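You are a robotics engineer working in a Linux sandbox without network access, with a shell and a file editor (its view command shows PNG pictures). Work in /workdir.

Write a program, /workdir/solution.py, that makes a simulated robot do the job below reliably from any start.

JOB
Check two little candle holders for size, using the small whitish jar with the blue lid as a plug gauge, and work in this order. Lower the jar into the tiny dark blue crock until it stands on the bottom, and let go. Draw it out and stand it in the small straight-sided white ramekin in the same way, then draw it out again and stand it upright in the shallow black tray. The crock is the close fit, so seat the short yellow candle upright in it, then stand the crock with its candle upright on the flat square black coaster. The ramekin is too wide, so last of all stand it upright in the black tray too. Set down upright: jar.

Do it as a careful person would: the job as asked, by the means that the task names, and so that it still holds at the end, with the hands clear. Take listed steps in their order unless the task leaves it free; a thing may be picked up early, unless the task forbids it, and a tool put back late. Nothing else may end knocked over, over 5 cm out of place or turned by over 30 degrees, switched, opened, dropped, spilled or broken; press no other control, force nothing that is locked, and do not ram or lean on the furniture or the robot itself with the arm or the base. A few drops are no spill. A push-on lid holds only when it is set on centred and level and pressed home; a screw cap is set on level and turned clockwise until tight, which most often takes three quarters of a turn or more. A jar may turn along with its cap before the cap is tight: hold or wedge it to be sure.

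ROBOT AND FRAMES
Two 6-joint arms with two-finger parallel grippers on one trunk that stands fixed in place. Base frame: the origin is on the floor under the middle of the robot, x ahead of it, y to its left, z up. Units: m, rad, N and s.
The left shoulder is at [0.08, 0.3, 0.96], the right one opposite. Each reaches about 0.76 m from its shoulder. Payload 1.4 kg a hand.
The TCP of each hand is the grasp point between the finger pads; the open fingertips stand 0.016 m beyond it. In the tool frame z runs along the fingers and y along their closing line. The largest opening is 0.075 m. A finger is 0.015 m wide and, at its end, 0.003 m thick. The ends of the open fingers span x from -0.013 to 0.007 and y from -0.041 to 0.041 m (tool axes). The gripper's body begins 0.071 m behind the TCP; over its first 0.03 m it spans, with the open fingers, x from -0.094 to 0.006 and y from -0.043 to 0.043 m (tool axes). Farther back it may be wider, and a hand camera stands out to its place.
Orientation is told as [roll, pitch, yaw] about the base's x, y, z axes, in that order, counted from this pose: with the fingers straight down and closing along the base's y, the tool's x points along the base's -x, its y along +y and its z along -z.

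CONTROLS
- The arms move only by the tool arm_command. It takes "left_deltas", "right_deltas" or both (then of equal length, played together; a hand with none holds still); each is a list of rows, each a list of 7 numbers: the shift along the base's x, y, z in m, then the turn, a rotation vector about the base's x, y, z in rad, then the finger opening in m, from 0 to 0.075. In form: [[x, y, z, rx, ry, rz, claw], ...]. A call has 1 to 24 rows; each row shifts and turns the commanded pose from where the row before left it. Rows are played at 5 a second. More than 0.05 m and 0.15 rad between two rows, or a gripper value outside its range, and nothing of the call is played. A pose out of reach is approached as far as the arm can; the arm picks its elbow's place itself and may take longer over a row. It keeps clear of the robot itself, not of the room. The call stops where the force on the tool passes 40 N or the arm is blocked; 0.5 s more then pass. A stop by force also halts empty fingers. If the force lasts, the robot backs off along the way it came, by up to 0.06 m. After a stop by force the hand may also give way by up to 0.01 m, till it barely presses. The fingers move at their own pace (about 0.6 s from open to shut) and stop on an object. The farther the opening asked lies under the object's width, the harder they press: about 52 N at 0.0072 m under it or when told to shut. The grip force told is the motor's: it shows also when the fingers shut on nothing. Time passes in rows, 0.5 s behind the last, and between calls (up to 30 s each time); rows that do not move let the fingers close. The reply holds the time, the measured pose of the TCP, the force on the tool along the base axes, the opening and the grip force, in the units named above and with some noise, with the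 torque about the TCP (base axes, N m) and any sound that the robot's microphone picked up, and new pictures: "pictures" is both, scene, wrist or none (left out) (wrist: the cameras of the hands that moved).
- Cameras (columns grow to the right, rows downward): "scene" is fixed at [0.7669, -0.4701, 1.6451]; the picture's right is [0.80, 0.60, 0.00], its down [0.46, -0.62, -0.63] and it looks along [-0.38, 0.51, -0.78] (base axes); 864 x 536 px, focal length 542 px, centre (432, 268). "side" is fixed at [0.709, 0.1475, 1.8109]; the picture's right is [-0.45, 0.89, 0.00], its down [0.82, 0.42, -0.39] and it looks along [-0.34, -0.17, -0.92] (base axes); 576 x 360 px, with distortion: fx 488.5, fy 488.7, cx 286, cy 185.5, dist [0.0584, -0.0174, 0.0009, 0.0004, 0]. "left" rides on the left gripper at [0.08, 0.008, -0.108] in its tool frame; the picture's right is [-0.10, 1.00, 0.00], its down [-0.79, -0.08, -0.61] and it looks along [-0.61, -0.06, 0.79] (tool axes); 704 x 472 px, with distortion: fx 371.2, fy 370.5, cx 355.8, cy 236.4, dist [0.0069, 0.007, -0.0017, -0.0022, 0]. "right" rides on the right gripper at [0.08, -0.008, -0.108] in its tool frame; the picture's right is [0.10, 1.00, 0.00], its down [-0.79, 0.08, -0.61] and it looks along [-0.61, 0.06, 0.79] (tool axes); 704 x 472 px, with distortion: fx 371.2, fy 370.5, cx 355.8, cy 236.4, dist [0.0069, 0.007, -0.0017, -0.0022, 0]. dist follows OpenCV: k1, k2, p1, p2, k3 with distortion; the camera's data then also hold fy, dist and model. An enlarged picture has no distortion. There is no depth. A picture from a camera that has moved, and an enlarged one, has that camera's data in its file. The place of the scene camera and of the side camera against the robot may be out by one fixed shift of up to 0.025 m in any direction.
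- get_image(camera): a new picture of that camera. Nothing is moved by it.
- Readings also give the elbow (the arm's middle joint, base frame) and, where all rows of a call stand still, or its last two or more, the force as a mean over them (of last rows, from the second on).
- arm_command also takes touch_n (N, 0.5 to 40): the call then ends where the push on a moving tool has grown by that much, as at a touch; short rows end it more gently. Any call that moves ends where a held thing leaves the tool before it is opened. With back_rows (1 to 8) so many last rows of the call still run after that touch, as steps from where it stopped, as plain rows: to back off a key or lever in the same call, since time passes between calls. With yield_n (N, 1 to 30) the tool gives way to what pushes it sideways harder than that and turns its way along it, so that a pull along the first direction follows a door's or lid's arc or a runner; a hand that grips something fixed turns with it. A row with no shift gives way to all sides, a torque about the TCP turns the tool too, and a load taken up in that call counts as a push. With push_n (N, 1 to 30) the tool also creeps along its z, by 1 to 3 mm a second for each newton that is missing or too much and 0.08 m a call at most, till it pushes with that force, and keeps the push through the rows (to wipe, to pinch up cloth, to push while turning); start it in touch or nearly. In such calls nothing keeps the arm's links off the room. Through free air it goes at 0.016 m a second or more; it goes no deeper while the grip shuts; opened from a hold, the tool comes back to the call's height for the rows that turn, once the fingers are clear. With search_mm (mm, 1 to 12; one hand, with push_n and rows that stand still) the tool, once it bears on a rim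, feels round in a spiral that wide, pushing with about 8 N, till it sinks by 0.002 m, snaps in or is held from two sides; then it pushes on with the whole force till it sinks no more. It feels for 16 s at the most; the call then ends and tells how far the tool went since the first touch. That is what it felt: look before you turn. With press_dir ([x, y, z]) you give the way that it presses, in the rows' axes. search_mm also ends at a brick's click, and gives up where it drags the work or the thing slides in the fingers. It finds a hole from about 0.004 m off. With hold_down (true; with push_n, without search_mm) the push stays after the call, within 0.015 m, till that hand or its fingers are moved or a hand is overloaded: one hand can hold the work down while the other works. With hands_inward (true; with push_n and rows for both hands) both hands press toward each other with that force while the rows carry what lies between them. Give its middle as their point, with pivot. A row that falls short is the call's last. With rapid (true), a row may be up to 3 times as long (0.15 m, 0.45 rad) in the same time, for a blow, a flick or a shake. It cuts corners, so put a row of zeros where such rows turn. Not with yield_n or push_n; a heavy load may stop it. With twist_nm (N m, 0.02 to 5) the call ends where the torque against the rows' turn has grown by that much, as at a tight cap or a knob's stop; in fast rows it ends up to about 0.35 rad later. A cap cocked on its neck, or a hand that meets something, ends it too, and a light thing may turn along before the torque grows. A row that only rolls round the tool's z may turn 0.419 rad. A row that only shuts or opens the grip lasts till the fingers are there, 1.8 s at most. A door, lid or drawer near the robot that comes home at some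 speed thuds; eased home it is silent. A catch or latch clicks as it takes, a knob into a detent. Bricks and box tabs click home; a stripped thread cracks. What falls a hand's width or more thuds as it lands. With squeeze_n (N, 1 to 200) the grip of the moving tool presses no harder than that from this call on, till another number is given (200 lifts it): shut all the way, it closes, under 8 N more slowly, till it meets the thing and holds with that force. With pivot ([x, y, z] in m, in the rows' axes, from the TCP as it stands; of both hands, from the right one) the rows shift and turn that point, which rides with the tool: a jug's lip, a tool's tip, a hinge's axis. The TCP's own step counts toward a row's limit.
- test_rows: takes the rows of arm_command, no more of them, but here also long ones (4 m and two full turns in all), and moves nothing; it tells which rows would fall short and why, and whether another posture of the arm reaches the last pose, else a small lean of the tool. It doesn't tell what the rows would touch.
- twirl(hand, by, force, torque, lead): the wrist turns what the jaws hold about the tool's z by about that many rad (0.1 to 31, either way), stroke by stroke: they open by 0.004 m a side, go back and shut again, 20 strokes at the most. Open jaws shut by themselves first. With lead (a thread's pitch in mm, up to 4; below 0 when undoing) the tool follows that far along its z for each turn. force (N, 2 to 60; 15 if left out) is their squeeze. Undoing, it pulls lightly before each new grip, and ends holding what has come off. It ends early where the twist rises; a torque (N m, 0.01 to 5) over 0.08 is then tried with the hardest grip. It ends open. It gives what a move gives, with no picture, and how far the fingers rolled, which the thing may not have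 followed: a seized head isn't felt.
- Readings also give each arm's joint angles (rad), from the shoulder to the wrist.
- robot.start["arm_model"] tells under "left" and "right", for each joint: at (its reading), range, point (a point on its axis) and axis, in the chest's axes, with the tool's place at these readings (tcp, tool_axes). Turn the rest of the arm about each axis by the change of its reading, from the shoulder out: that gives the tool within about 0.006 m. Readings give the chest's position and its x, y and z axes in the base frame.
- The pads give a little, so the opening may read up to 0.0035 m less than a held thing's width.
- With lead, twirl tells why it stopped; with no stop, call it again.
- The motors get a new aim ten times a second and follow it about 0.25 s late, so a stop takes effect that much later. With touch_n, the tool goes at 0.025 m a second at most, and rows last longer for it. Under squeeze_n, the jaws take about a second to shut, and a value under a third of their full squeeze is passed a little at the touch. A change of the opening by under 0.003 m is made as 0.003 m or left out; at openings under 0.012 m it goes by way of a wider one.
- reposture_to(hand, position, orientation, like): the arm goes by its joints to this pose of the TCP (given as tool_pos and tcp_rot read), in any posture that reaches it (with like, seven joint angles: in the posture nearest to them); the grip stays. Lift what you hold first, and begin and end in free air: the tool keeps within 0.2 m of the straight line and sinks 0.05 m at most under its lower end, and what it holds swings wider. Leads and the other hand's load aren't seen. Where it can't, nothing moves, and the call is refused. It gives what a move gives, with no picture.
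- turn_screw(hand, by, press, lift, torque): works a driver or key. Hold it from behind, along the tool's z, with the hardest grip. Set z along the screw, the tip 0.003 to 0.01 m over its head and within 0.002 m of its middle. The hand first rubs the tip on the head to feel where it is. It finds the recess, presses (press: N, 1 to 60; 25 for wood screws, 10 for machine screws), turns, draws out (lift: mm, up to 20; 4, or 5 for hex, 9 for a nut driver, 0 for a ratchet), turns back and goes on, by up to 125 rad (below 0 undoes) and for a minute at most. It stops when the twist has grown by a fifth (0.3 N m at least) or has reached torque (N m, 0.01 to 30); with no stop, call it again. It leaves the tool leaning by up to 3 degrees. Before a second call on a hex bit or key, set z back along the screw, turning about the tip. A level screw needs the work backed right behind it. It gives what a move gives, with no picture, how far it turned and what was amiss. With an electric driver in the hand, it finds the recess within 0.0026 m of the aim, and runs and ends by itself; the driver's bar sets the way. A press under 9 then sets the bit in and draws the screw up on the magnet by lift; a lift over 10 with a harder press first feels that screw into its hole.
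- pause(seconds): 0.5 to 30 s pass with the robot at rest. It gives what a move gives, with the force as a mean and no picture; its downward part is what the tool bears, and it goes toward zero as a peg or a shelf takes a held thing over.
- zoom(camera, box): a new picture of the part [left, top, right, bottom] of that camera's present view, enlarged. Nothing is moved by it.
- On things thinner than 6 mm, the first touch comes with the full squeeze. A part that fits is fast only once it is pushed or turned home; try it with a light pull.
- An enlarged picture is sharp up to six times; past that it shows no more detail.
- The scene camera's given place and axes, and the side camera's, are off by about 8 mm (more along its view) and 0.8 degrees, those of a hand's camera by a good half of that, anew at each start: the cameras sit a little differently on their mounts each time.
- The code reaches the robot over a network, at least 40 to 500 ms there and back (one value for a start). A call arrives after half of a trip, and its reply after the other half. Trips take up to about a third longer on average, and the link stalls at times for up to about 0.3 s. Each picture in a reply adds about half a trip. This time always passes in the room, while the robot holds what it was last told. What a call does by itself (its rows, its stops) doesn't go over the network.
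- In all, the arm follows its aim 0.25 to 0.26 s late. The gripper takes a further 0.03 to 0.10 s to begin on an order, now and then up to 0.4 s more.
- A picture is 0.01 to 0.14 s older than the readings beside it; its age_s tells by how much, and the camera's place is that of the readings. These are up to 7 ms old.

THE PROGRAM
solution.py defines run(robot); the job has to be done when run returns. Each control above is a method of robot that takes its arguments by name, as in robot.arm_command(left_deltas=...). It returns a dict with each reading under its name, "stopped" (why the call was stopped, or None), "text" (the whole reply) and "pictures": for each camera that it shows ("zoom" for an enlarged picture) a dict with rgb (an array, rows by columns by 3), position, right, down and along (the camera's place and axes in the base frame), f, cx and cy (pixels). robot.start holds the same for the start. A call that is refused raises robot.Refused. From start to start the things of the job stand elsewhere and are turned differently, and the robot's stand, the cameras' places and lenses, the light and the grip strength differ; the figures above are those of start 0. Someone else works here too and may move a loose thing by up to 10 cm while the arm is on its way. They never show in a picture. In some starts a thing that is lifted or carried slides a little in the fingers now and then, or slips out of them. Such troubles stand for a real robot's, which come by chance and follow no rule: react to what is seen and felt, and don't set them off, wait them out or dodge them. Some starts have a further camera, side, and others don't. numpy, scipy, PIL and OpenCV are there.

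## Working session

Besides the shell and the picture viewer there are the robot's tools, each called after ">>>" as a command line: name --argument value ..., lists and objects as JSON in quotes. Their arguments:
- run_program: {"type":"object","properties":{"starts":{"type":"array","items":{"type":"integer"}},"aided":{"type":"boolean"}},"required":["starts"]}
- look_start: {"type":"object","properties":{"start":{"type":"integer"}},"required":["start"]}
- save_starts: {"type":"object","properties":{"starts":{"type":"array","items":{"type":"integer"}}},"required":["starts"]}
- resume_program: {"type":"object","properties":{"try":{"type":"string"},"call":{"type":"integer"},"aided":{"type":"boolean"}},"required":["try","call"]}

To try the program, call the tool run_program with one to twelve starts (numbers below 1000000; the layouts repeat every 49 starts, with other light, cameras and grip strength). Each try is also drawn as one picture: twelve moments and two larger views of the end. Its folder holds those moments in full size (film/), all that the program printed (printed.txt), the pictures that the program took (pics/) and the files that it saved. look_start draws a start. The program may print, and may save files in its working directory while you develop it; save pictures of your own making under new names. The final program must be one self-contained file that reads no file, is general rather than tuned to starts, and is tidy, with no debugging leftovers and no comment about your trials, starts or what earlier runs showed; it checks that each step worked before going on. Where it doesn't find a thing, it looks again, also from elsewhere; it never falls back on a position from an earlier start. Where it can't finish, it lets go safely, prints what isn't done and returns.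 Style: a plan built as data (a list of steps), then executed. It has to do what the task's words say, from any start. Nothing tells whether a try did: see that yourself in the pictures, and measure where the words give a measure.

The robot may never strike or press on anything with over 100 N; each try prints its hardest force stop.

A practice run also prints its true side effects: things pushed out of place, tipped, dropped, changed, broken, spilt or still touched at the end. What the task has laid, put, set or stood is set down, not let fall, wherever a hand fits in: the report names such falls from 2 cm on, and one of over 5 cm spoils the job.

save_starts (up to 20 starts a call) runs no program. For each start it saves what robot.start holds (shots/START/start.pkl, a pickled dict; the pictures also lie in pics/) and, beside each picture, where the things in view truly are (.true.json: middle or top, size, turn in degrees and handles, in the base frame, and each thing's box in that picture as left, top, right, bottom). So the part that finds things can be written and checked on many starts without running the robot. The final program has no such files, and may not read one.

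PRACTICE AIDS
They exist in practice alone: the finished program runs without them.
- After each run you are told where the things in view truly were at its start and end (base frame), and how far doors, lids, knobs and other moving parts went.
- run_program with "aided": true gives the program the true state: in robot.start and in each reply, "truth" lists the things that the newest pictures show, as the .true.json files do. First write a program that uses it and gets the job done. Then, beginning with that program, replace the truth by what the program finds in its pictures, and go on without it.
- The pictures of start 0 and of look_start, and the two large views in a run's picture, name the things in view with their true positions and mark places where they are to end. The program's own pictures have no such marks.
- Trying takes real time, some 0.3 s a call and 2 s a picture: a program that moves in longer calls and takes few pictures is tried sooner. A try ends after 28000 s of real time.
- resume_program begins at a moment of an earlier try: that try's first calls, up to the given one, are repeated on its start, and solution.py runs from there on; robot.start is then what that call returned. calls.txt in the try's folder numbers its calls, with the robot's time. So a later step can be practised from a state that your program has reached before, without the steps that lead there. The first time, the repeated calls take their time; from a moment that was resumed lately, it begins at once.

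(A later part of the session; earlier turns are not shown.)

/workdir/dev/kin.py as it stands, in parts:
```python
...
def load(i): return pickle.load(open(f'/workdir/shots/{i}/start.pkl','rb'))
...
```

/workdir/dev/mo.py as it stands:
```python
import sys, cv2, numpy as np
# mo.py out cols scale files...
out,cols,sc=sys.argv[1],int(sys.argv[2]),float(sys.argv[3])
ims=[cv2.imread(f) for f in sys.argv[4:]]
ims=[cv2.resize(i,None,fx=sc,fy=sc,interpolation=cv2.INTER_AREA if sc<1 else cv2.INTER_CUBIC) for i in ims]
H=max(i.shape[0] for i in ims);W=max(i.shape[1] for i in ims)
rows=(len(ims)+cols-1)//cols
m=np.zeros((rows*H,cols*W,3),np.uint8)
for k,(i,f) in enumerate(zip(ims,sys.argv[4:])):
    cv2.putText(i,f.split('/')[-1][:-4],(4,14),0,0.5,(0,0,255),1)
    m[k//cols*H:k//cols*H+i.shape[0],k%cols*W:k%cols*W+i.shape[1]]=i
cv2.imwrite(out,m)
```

View /workdir/dev/a.png

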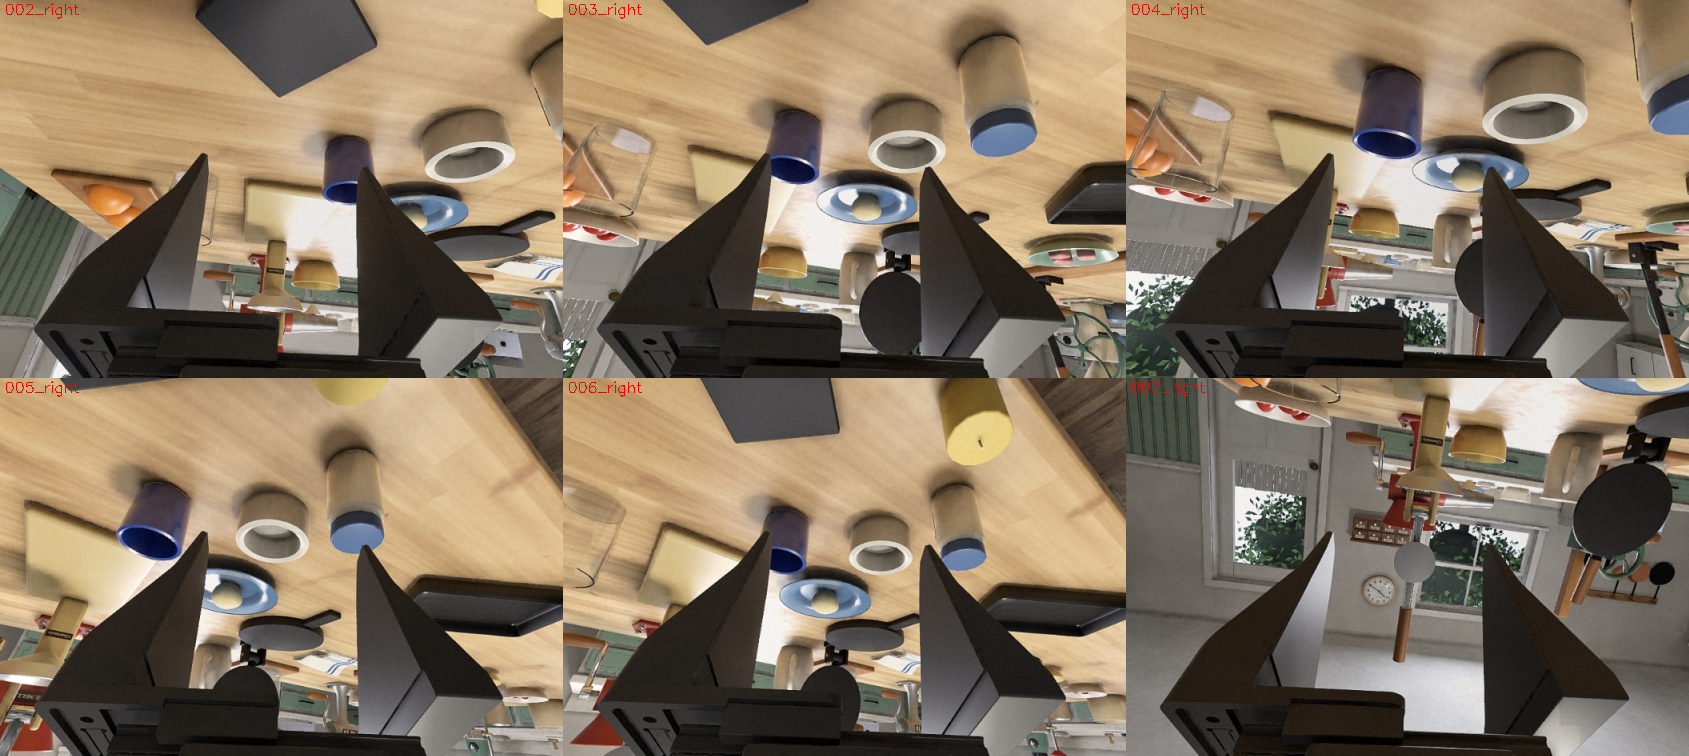

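View /workdir/dev/b.png

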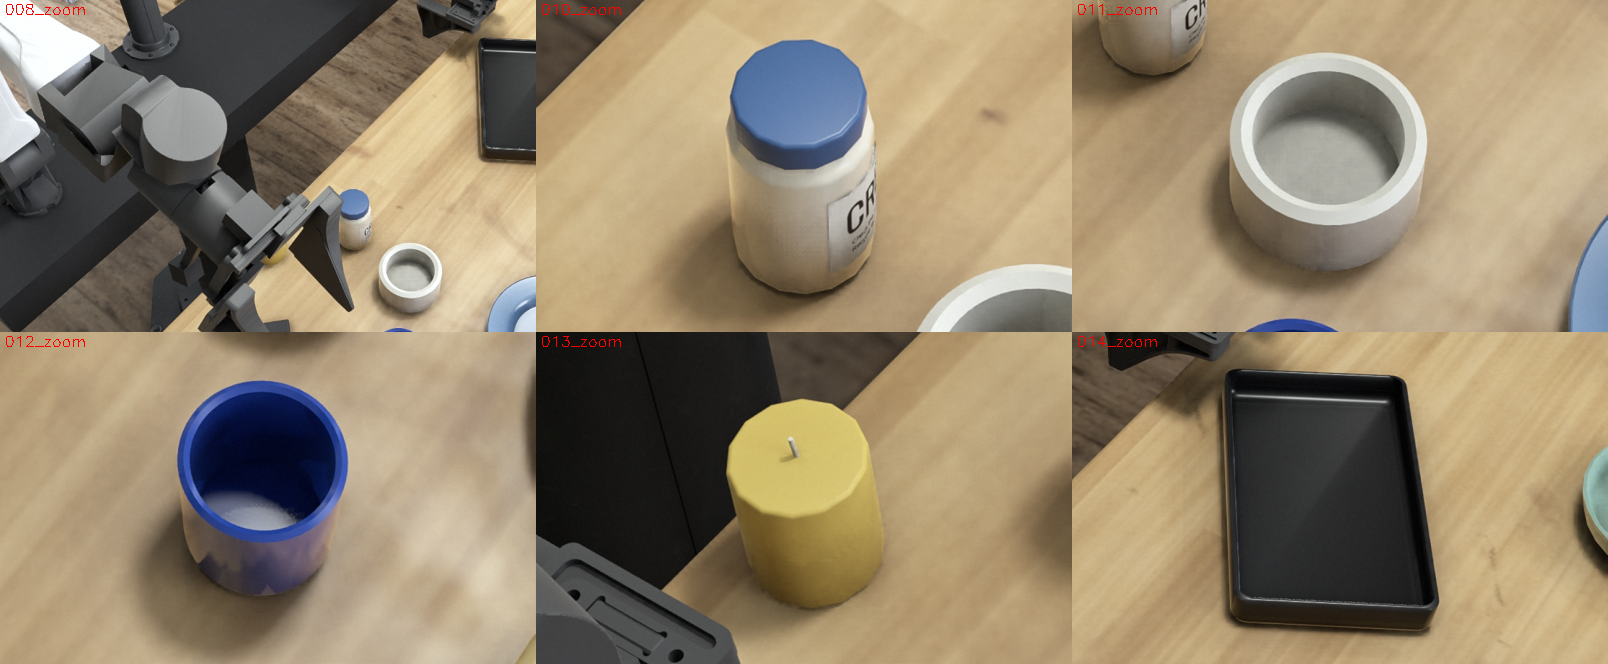

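```bash
cd /workdir; cat > dev/ex.py <<'E'
import os, sys, pickle, time
import numpy as np
from scipy.spatial.transform import Rotation as Rot
DOWN=np.diag([-1.,1,-1])
def rv(v): return Rot.from_rotvec(v).as_matrix()
def ori(yaw,tilt,roll=0): return rv([0,0,np.radians(yaw)])@rv([0,-np.radians(tilt),0])@DOWN@rv([0,0,np.radians(roll)])
def pose(r,h): return np.array(r[h+'_tool_pos']), Rot.from_euler('xyz',r[h+'_tcp_rot']).as_matrix()@DOWN
class Ex:
    def __init__(s,robot):
        s.robot=robot; s.log=[robot.start]; s.last=robot.start
        s.cmd={h:pose(robot.start,h) for h in ('left','right')}; s.op={'left':0.075,'right':0.075}
    def go(s,h,p,R=None,op=None,step=0.03,still=2,tag='',**kw):
        p0,R0=s.cmd[h]; R=R0 if R is None else R; op=s.op[h] if op is None else op; s.op[h]=op
        d=np.array(p)-p0; w=Rot.from_matrix(R@R0.T).as_rotvec()
        n=int(max(1,np.ceil(np.linalg.norm(d)/step),np.ceil(np.linalg.norm(w)/0.12))); n=min(n,24-still)
        rows=[list(d/n)+list(w/n)+[op]]*n+[[0]*6+[op]]*still
        r=s.robot.arm_command(**{h+'_deltas':rows},**kw); s.cmd[h]=(np.array(p,float),R)
        pm,Rm=pose(r,h); r['cmd']=s.cmd[h]; r['hand']=h; r['tag']=tag
        print(len(s.log),tag,h,np.round(p,4),'err',np.round((pm-p)*1000,1),np.round(np.degrees(Rot.from_matrix(Rm@R.T).as_rotvec()),2),r['stopped'],r.get(h+'_mean force',r[h+'_ft_force']),r[h+'_opening'],r[h+'_grip_force'],r['time_s'])
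        s.log.append(r); s.last=r
        if r['stopped']: s.cmd[h]=(pm,Rm)
        return r
    def img(s,c):
        r=s.robot.get_image(camera=c); s.log.append(r); r['state']={k:v for k,v in s.last.items() if k not in('pictures','truth')}; return r
    def zoom(s,c,p,size,cam=None):
        cam=cam or s.robot.start['pictures'][c]
        d=np.array(p)-cam['position']; z=d@cam['along']; u=cam['cx']+cam['f']*(d@cam['right'])/z; v=cam['cy']+cam['f']*(d@cam['down'])/z
        H,W=cam['rgb'].shape[:2]; hh=cam['f']*size/2/z; hw=hh*W/H
        b=[int(max(0,u-hw)),int(max(0,v-hh)),int(min(W,u+hw)),int(min(H,v+hh))]
        try: r=s.robot.zoom(camera=c,box=b)
        except s.robot.Refused as e: print('refused',e,b); return
        r['cam']=c; r['box']=b; r['state']={k:v for k,v in s.last.items() if k not in('pictures','truth')}; s.log.append(r); return r
    def save(s): pickle.dump(s.log,open('log.pkl','wb'))
E
cat > solution.py <<'E'
import sys; sys.path.insert(0,'/workdir/dev')
from ex import *
def run(robot):
    e=Ex(robot)
    e.go('right',[0.308,-0.3,1.0]); e.go('left',[0.306,0.3,1.0])
    # camera body, seen from the fixed cameras
    for p,R in (([0.5,-0.2,1.1],ori(90,30)),([0.55,-0.25,1.12],ori(0,60,-90)),([0.55,-0.25,1.12],ori(0,60,90))):
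        r=e.go('right',[0.5,-0.25,1.1],ori(0,45))
        r=e.go('right',p,R,pictures='wrist')
        c=r['pictures']['right']['position']
        e.zoom('scene',c,0.2); e.zoom('side',c,0.2)
    e.go('right',[0.5,-0.25,1.1],ori(0,45))
    # profiles
    for p,R,t in (([0.43,-0.31,0.96],ori(20,35),[0.593,-0.218,0.908]),([0.53,-0.26,0.95],ori(35,42),[0.593,-0.218,0.908]),([0.54,-0.24,1.0],ori(20,36),[0.593,-0.218,0.908]),
                  ([0.51,-0.19,0.96],ori(50,45),[0.54,-0.121,0.897]),([0.49,-0.19,1.0],ori(50,35),[0.54,-0.121,0.897]),([0.44,-0.17,0.99],ori(60,35),[0.447,-0.107,0.917])):
        e.go('right',e.cmd['right'][0]*[1,1,0]+[0,0,1.04]); e.go('right',[p[0],p[1],1.04],R)
        r=e.go('right',p,R,pictures='wrist'); e.zoom('right',t,0.11,r['pictures']['right'])
    e.go('right',e.cmd['right'][0]*[1,1,0]+[0,0,1.06])
    e.go('right',[0.33,-0.25,1.04],ori(50,25)); r=e.go('right',[0.33,-0.25,0.95],ori(50,35),pictures='wrist'); e.zoom('right',[0.379,-0.185,0.905],0.1,r['pictures']['right'])
    e.go('right',[0.33,-0.25,1.05])
    e.go('left',[0.36,0.0,1.04],ori(-50,30)); r=e.go('left',[0.39,-0.04,0.96],ori(-50,50),pictures='wrist'); e.zoom('left',[0.447,-0.107,0.917],0.11,r['pictures']['left'])
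    e.go('left',[0.36,0.1,1.06],ori(-30,30)); r=e.go('left',[0.42,0.24,1.0],ori(-10,15),pictures='wrist')
    # camera against the table, over a free patch
    e.go('right',[0.5,-0.45,1.08],ori(-20,50))
    r=e.go('right',[0.58,-0.50,1.0],ori(-20,72),pictures='both')
    r=e.go('right',[0.58,-0.50,0.96],pictures='both')
    for z in np.arange(0.955,0.899,-0.005):
        r=e.go('right',[0.58,-0.50,z])
        if r['right_mean force'][2]>12: break
    e.img('right'); e.zoom('scene',e.log[-1]['pictures']['right']['position'],0.25)
    e.go('right',[0.58,-0.50,1.0])
    e.save()
E
```

```text
(no output)
```

>>> run_program --starts '[0]' --aided true

```text
start 0: the program ran to its end; ended at 92 s after 63 calls; force stops 0; side effects: none; picture: runs/004_start0/film.png
truly, at the start (base frame, m): miniature jar middle [0.447, -0.107, 0.917], turned 129.0 degrees; blue pot top [0.593, -0.218, 0.886], turned 80.0 degrees; ramekin top [0.54, -0.121, 0.888], turned 109.0 degrees; black drip tray middle [0.503, 0.218, 0.892], turned 123.0 degrees; votive candle middle [0.379, -0.185, 0.905], turned -167.0 degrees; miniature blue crock middle [0.593, -0.218, 0.908], turned 80.0 degrees; slate coaster middle [0.459, -0.305, 0.884], turned -44.0 degrees; ramekin middle [0.54, -0.121, 0.897], turned 109.0 degrees; canning table right drawer middle [0.556, -0.293, 0.743], slid to 0.0 (shut 0.0, open 0.36); canning table middle drawer middle [0.556, 0.3, 0.743], slid to 0.0 (shut 0.0, open 0.36); half-frozen pork cube middle [0.687, 0.353, 0.898], turned 150.0 degrees; half-frozen pork cube middle [0.71, 0.314, 0.898], turned -90.0 degrees; pork dish middle [0.71, 0.34, 0.895], turned -90.0 degrees; juice glass middle [0.71, -0.4, 0.925], turned -90.0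 degrees; half-frozen pork cube middle [0.733, 0.353, 0.898], turned 30.0 degrees
truly, at the end (base frame, m): miniature jar middle [0.447, -0.107, 0.917], turned 129.0 degrees; blue pot top [0.593, -0.218, 0.886], turned 80.0 degrees; ramekin top [0.54, -0.121, 0.888], turned 109.0 degrees; black drip tray middle [0.503, 0.218, 0.892], turned 123.0 degrees; votive candle middle [0.379, -0.185, 0.905], turned -167.0 degrees; miniature blue crock middle [0.593, -0.218, 0.908], turned 80.0 degrees; slate coaster middle [0.459, -0.305, 0.884], turned -44.0 degrees; ramekin middle [0.54, -0.121, 0.897], turned 109.0 degrees; juice glass middle [0.71, -0.4, 0.925], turned -90.0 degrees; orange half middle [0.78, -0.54, 0.91], turned -90.0 degrees; orange half middle [0.852, -0.54, 0.91], turned -90.0 degrees; fruit board middle [0.85, -0.54, 0.887], turned 0.0 degrees; half-frozen pork cube middle [0.687, 0.353, 0.898], turned 150.0 degrees; half-frozen pork cube middle [0.71, 0.314, 0.898], turned -90.0 degrees; pork dish middle [0.71, 0.34, 0.895], turned -90.0 degrees; orange half middle [0.924, -0.54, 0.91], turned -90.0 degrees
truly, parts that move: canning table right drawer slides from 0 (shut) to 360 (open) mm: 0 at the start, 0 to 0 on the way, 0 at the end; canning table middle drawer slides from 0 (shut) to 360 (open) mm: 0 at the start, 0 to 0 on the way, 0 at the end; citrus press lever turns from 0 (shut) to 85 (open) degrees: 0 at the start, 0 to 0 on the way, 0 at the end
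1.  -20.3  -1.7] [  2.56  -3.44 -32.21] None [3.66, 0.44, 2.27] 0.075 0.1 55.6
38  right [ 0.44 -0.17  0.99] err [  0.6 -19.9   0.1] [  2.56  -3.44 -32.21] None [3.63, 0.28, 1.67] 0.075 0.2 57.0
40  right [ 0.44 -0.17  1.06] err [ -1.5 -20.6  -2.1] [  2.66  -3.66 -32.05] None [-4.23, -1.2, -3.36] 0.075 0.0 58.7
41  right [ 0.33 -0.25  1.04] err [  1.2 -15.3   0. ] [ -1.04  -8.13 -30.51] None [2.21, 1.55, 2.34] 0.075 0.0 60.7
42  right [ 0.33 -0.25  0.95] err [ -0.8 -18.4  -0.3] [  1.8   -3.77 -31.56] None [2.87, 1.46, 1.66] 0.075 0.0 62.4
44  right [ 0.33 -0.25  1.05] err [ -1.6 -18.3  -1.7] [  2.    -4.06 -31.56] None [-2.36, 1.64, -2.88] 0.075 0.1 64.3
45  left [0.36 0.   1.04] err [-2.4  3.7  0.4] [0.09 0.21 0.44] None [-4.35, 3.62, -3.21] 0.075 0.0 67.5
46  left [ 0.39 -0.04  0.96] err [ 1.2  0.3 -1.6] [0.26 0.02 0.1 ] None [2.6, -2.35, 1.5] 0.075 0.1 69.3
48  left [0.36 0.1  1.06] err [-0.4 -2.4 -5.3] [-0.05  0.6  -0.62] None [-0.83, 0.21, -3.12] 0.075 0.0 71.6
49  left [0.42 0.24 1.  ] err [-1.1 -0.5  0.5] [-0.02 -0.12  0.2 ] None [-2.82, 0.22, -2.04] 0.075 0.1 73.7
50  right [ 0.5  -0.45  1.08] err [ -0.7 -14.9   0.8] [  4.95  -6.34 -30.09] None [-5.28, 1.73, -3.74] 0.075 0.0 77.0
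51  right [ 0.58 -0.5   1.  ] err [  0.9 -16.2   6.9] [ 15.57 -10.71 -25.96] None [0.51, 0.7, 2.51] 0.075 0.2 78.9
52  right [ 0.58 -0.5   0.96] err [  1.3 -16.8   6.1] [ 15.49 -10.61 -26.  ] None [0.68, 0.59, 2.22] 0.075 0.2 80.4
53  right [ 0.58  -0.5    0.955] err [  0.5 -16.9   5.8] [ 15.48 -10.55 -25.94] None [0.26, 0.42, 2.9] 0.075 0.0 81.6
54  right [ 0.58 -0.5   0.95] err [  0.7 -16.8   5.2] [ 15.57 -10.44 -26.05] None [1.45, -0.09, 2.17] 0.075 0.0 82.8
55  right [ 0.58  -0.5    0.945] err [  0.7 -17.4   5.8] [ 15.47 -10.57 -26.05] None [0.69, 0.3, 2.68] 0.075 0.0 83.9
56  right [ 0.58 -0.5   0.94] err [  1.4 -17.5   9.4] [ 15.53 -10.77 -25.9 ] None [0.11, 0.29, 4.15] 0.075 0.1 85.2
57  right [ 0.58  -0.5    0.935] err [  1.8 -17.   14.2] [ 15.5  -10.86 -25.79] None [-0.34, 0.69, 8.08] 0.075 0.0 86.3
58  right [ 0.58 -0.5   0.93] err [  2.4 -16.4  19.2] [ 15.44 -10.98 -25.45] None [-1.77, 1.21, 10.66] 0.075 0.1 87.5
59  right [ 0.58  -0.5    0.925] err [  3.3 -16.1  25.1] [ 15.4  -11.4  -24.91] None [-3.16, 1.88, 11.03] 0.075 0.1 88.7
60  right [ 0.58 -0.5   0.92] err [  4.4 -15.4  30.5] [ 15.38 -11.62 -24.41] None [-3.88, 1.94, 14.63] 0.075 0.0 89.9
63  right [ 0.58 -0.5   1.  ] err [  0.8 -15.1  -8.6] [ 15.45  -9.13 -25.43] None [1.09, 0.0, -2.44] 0.075 0.0 91.6
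```

```bash
cd /workdir; head -14 runs/004_start0/printed.txt | cut -c1-200; python3 - <<'E'
import pickle
L=pickle.load(open('runs/004_start0/log.pkl','rb'))
for i in (4,7,8,11,12,15):
    t=L[i]['text'].split('\n'); print(i,[x for x in t if not x.startswith(('left','chest'))])
E
P=runs/004_start0/pics; python3 dev/mo.py dev/a.png 3 0.62 $(ls $P/*zoom.png | head -6) $P/062_zoom.png $P/061_right.png
```

```text
1  right [ 0.308 -0.3    1.   ] err [-0.3  0.6 -4.5] [-0.01  0.92 -0.  ] None [-0.54, 0.27, -1.93] 0.075 0.0 1.8
2  left [0.306 0.3   1.   ] err [-0.9  0.3 -4. ] [0.01 0.69 0.  ] None [-1.16, -0.32, -2.68] 0.075 0.0 3.5
3  right [ 0.5  -0.25  1.1 ] err [-3.6 -1.7 -0.2] [-0.    0.6   0.23] None [-4.69, -1.77, -3.65] 0.075 0.1 6.1
4  right [ 0.5 -0.2  1.1] err [ 16.1 -16.    4.2] [  5.5   -8.19 -31.4 ] None [-8.1, 1.2, -9.6] 0.075 0.1 8.7
7  right [ 0.5  -0.25  1.1 ] err [ -1.2 -19.    1.7] [  4.26  -4.64 -31.24] None [-2.76, -1.87, -2.22] 0.075 0.1 12.7
8  right [ 0.55 -0.25  1.12] err [  1.3 -16.3  -5.2] [ 23.67 -18.36  -9.13] None [5.71, 2.47, 2.06] 0.075 0.0 16.4
11  right [ 0.5  -0.25  1.1 ] err [ -2.3 -17.7   0. ] [  3.81  -4.51 -30.88] None [-5.7, -0.92, -4.48] 0.075 0.1 20.4
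12  right [ 0.55 -0.25  1.12] err [  0.4 -16.5  -6.1] [ 19.03  19.86 -16.13] None [6.47, 0.33, 3.96] 0.075 0.0 24.2
15  right [ 0.5  -0.25  1.1 ] err [ -0.2 -18.6  -4.6] [  4.14  -3.41 -31.36] None [3.41, 0.38, 2.2] 0.075 0.0 28.3
16  right [ 0.5  -0.25  1.04] err [  0.7 -18.3  -4.8] [  4.06  -3.39 -31.45] None [6.05, 1.09, 2.49] 0.075 0.0 29.8
17  right [ 0.43 -0.31  1.04] err [  2.4 -17.5  -0.7] [  0.12  -4.89 -31.96] None [3.71, 0.82, 1.5] 0.075 0.1 31.6
18  right [ 0.43 -0.31  0.96] err [ -0.3 -17.2   5.1] [  0.16  -5.29 -31.67] None [-0.3, 0.36, 2.17] 0.075 0.1 33.2
20  right [ 0.43 -0.31  1.04] err [ -2.2 -17.4  -6.1] [ -0.15  -4.09 -31.62] None [-0.47, 0.6, -2.56] 0.075 0.0 34.9
21  right [ 0.53 -0.26  1.04] err [ -4.9 -20.9  -1.4] [  4.17  -1.93 -32.36] None [-6.28, -0.64, -3.2] 0.075 0.1 36.6
4 ['time_s: 8.7', 'right_tool_pos: [0.5161, -0.216, 1.1042]', 'right_tcp_rot: [-0.138, -0.649, 1.098]', 'right_ft_force: [-8.1, 1.2, -9.6]', 'right_moment: [0.0, -0.57, -0.02]', 'right_opening: 0.075', 'right_grip_force: 0.1', 'right_joint angles: [0.091, 0.597, 0.0, 0.586, 1.454, 1.124, -0.843]', 'right_elbow: [0.228, -0.2849, 1.178]', 'right hand out of reach, approached as far as the arm can: row 10 (row 10: joint 4 at its end (1 is at the shoulder); short by 0.003 m and 0.105 rad)', "right joints allow a turn about the tool's z of: [0.0, -1.222]"]
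7 ['time_s: 12.7', 'right_tool_pos: [0.4988, -0.269, 1.1017]', 'right_tcp_rot: [0.138, -0.838, -0.646]', 'right_ft_force: [-2.9, -1.8, -3.4]', 'right_mean force: [-2.76, -1.87, -2.22]', 'right_moment: [0.0, -0.05, 0.08]', 'right_opening: 0.075', 'right_grip_force: 0.1', 'right_joint angles: [0.192, 0.185, 0.0, 1.304, 0.922, 2.042, 0.592]', 'right_elbow: [0.1271, -0.287, 1.2203]', "right joints allow a turn about the tool's z of: [1.396, -2.793]"]
8 ['time_s: 16.4', 'right_tool_pos: [0.5513, -0.2663, 1.1148]', 'right_tcp_rot: [-1.352, -0.431, 1.475]', 'right_ft_force: [4.4, 1.5, 2.3]', 'right_mean force: [5.71, 2.47, 2.06]', 'right_moment: [0.01, 0.1, -0.07]', 'right_opening: 0.075', 'right_grip_force: 0.0', 'right_joint angles: [0.22, -0.003, 0.0, 1.986, -0.209, 1.789, -1.087]', 'right_elbow: [0.0791, -0.2959, 1.224]', "right joints allow a turn about the tool's z of: [3.142, -0.873]"]
11 ['time_s: 20.4', 'right_tool_pos: [0.4977, -0.2677, 1.1]', 'right_tcp_rot: [0.126, -0.839, -0.631]', 'right_ft_force: [-4.0, 0.0, -3.7]', 'right_mean force: [-5.7, -0.92, -4.48]', 'right_moment: [-0.02, -0.08, -0.01]', 'right_opening: 0.075', 'right_grip_force: 0.1', 'right_joint angles: [0.199, 0.183, 0.0, 1.311, 0.918, 2.051, 0.588]', 'right_elbow: [0.1271, -0.2861, 1.2199]', "right joints allow a turn about the tool's z of: [1.396, -2.793]"]
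12 ['time_s: 24.2', 'right_tool_pos: [0.5504, -0.2665, 1.1139]', 'right_tcp_rot: [0.648, 0.271, -1.913]', 'right_ft_force: [4.5, 1.4, 3.1]', 'right_mean force: [6.47, 0.33, 3.96]', 'right_moment: [-0.05, 0.02, 0.02]', 'right_opening: 0.075', 'right_grip_force: 0.0', 'right_joint angles: [-0.017, 0.23, 0.0, 1.299, 0.92, 1.562, 1.991]', 'right_elbow: [0.1398, -0.301, 1.2172]', "right joints allow a turn about the tool's z of: [0.0, -4.189]"]
15 ['time_s: 28.3', 'right_tool_pos: [0.4998, -0.2686, 1.0954]', 'right_tcp_rot: [0.124, -0.819, -0.637]', 'right_ft_force: [2.2, 0.2, 1.4]', 'right_mean force: [3.41, 0.38, 2.2]', 'right_moment: [0.03, 0.04, -0.01]', 'right_opening: 0.075', 'right_grip_force: 0.0', 'right_joint angles: [0.192, 0.204, 0.0, 1.292, 0.937, 2.039, 0.6]', 'right_elbow: [0.1321, -0.2858, 1.218]', "right joints allow a turn about the tool's z of: [1.396, -2.793]"][ WARN:0@0.074] global loadsave.cpp:275 findDecoder imread_('runs/004_start0/pics/062_zoom.png'): can't open/read file: check file path/integrity
[ WARN:0@0.074] global loadsave.cpp:275 findDecoder imread_('runs/004_start0/pics/061_right.png'): can't open/read file: check file path/integrity
Traceback (most recent call last):
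  File "/workdir/dev/mo.py", line 5, in <module>
    ims=[cv2.resize(i,None,fx=sc,fy=sc,interpolation=cv2.INTER_AREA if sc<1 else cv2.INTER_CUBIC) for i in ims]
         ~~~~~~~~~~^^^^^^^^^^^^^^^^^^^^^^^^^^^^^^^^^^^^^^^^^^^^^^^^^^^^^^^^^^^^^^^^^^^^^^^^^^^^^^
cv2.error: OpenCV(4.12.0) /io/opencv/modules/imgproc/src/resize.cpp:4208: error: (-215:Assertion failed) !ssize.empty() in function 'resize'
```

View /workdir/dev/a.png

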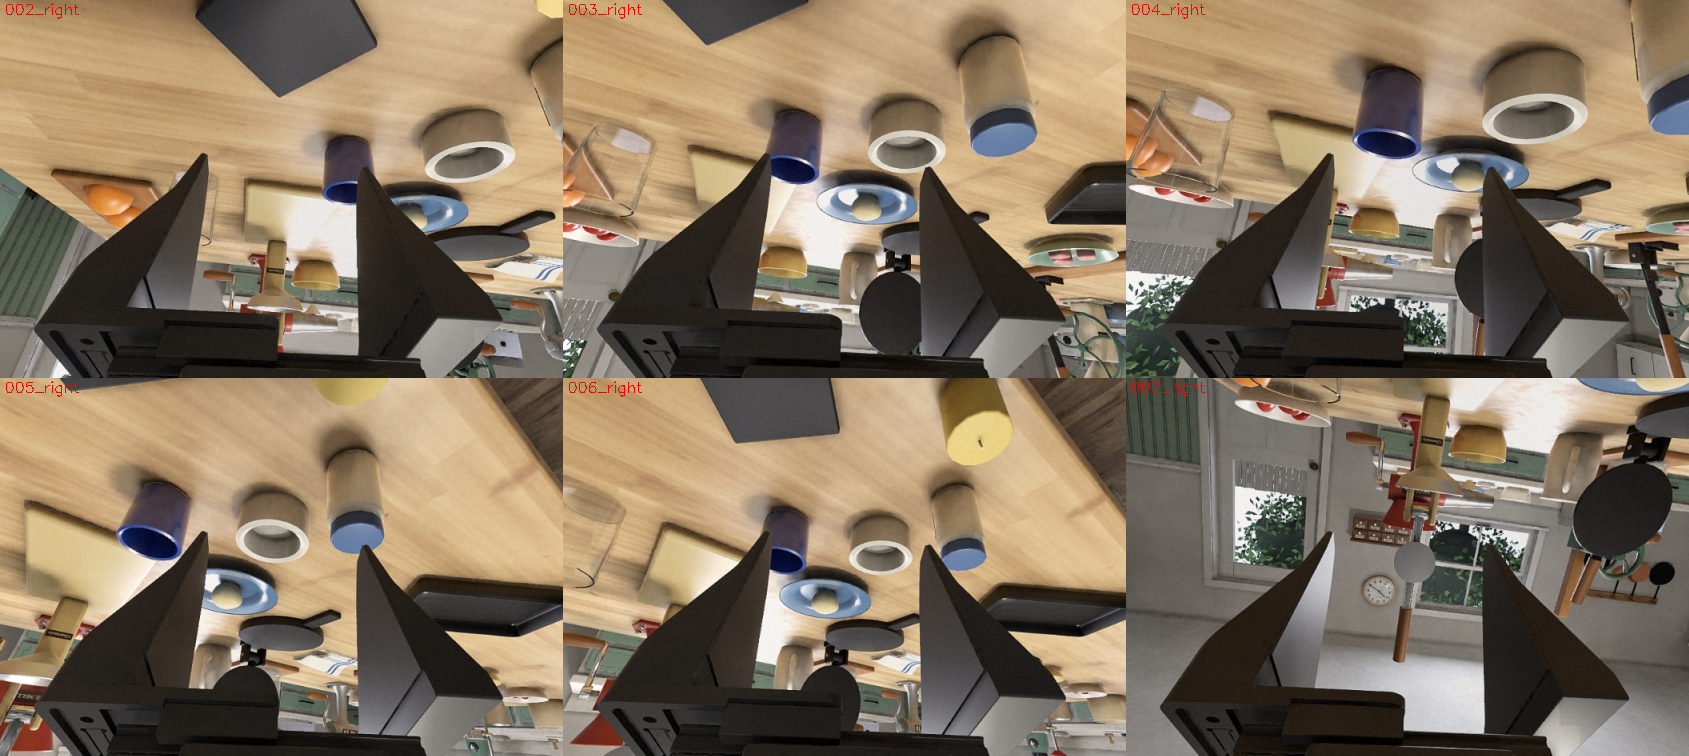

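```bash
cd /workdir; cat > dev/lm.py <<'E'
import sys, cv2, numpy as np, pickle
# lm.py log out cols scale idx[:cam]...
L=pickle.load(open(sys.argv[1],'rb')); out,cols,sc=sys.argv[2],int(sys.argv[3]),float(sys.argv[4])
ims=[]
for a in sys.argv[5:]:
    i,_,c=a.partition(':'); P=L[int(i)]['pictures']; c=c or [k for k in P if k!='scene' or len(P)==1][0]
    im=P[c]['rgb'][...,::-1].copy()
    if c in('left','right') or L[int(i)].get('cam') in ('left','right'): im=im[::-1,::-1].copy()
    im=cv2.resize(im,None,fx=sc,fy=sc,interpolation=cv2.INTER_AREA); cv2.putText(im,a,(4,14),0,0.5,(0,0,255),1); ims.append(im)
H=max(i.shape[0] for i in ims);W=max(i.shape[1] for i in ims)
m=np.zeros(((len(ims)+cols-1)//cols*H,cols*W,3),np.uint8)
for k,i in enumerate(ims): m[k//cols*H:k//cols*H+i.shape[0],k%cols*W:k%cols*W+i.shape[1]]=i
cv2.imwrite(out,m)
E
python3 dev/lm.py runs/004_start0/log.pkl dev/a.png 3 0.62 5 6 9 10 13 14 61 62 47
```

```text
(no output)
```

View /workdir/dev/a.png

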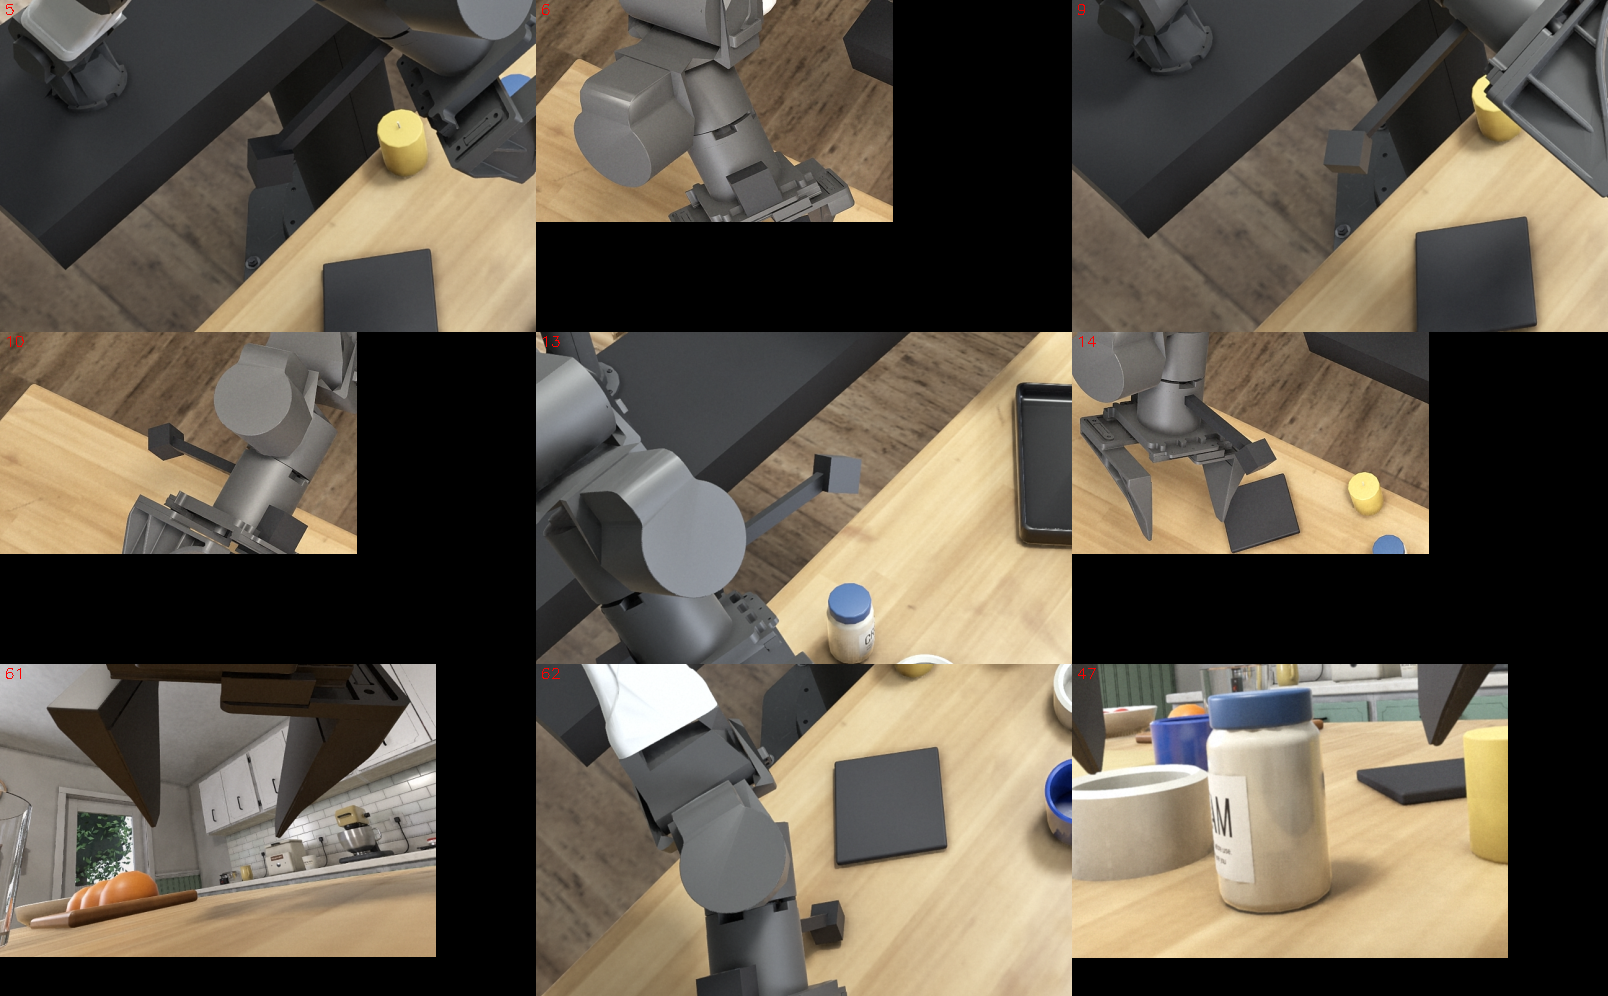

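```bash
cd /workdir; python3 - <<'E'
import pickle, numpy as np,sys
sys.path.insert(0,'dev')
from ex import *
L=pickle.load(open('runs/004_start0/log.pkl','rb'))
for i in range(52,61):
    p,R=pose(L[i],'right'); print(i,np.round(p,4),np.round(p+R@[0.08,-0.008,-0.108],4),np.degrees(np.arccos(-R[2,2])).round(1))
print({k:v for k,v in L[61]['pictures']['right'].items() if k!='rgb'})
print(L[13]['pictures']['zoom']['f'], L[47]['pictures']['zoom']['f'])
E
python3 dev/lm.py runs/004_start0/log.pkl dev/a.png 3 0.75 19 23 27 31 35 39 43 46 49
```

```text
52 [ 0.5813 -0.5168  0.9661] [ 0.4978 -0.4207  0.9221] 73.4
53 [ 0.5805 -0.5169  0.9608] [ 0.4969 -0.4209  0.9169] 73.3
54 [ 0.5807 -0.5168  0.9552] [ 0.4972 -0.4206  0.9117] 73.2
55 [ 0.5807 -0.5174  0.9508] [ 0.4973 -0.4213  0.9069] 73.3
56 [ 0.5814 -0.5175  0.9494] [ 0.4979 -0.4215  0.9052] 73.5
57 [ 0.5818 -0.517   0.9492] [ 0.4983 -0.4212  0.9048] 73.6
58 [ 0.5824 -0.5164  0.9492] [ 0.4985 -0.4212  0.9043] 73.8
59 [ 0.5833 -0.5161  0.9501] [ 0.4989 -0.4217  0.9043] 74.3
60 [ 0.5844 -0.5154  0.9505] [ 0.4995 -0.4218  0.9041] 74.6
{'position': array([ 0.4993, -0.4213,  0.9047]), 'right': array([0.6602, 0.7127, 0.237 ]), 'down': array([-0.4229,  0.0921,  0.9015]), 'along': array([ 0.6207, -0.6953,  0.3623]), 'f': 371.2, 'cx': 355.8, 'cy': 236.4, 'fy': 370.5, 'dist': array([ 0.0069,  0.007 , -0.0017, -0.0022,  0.    ]), 'model': 'radial', 'age_s': 0.048}
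1541.4 961.4
```

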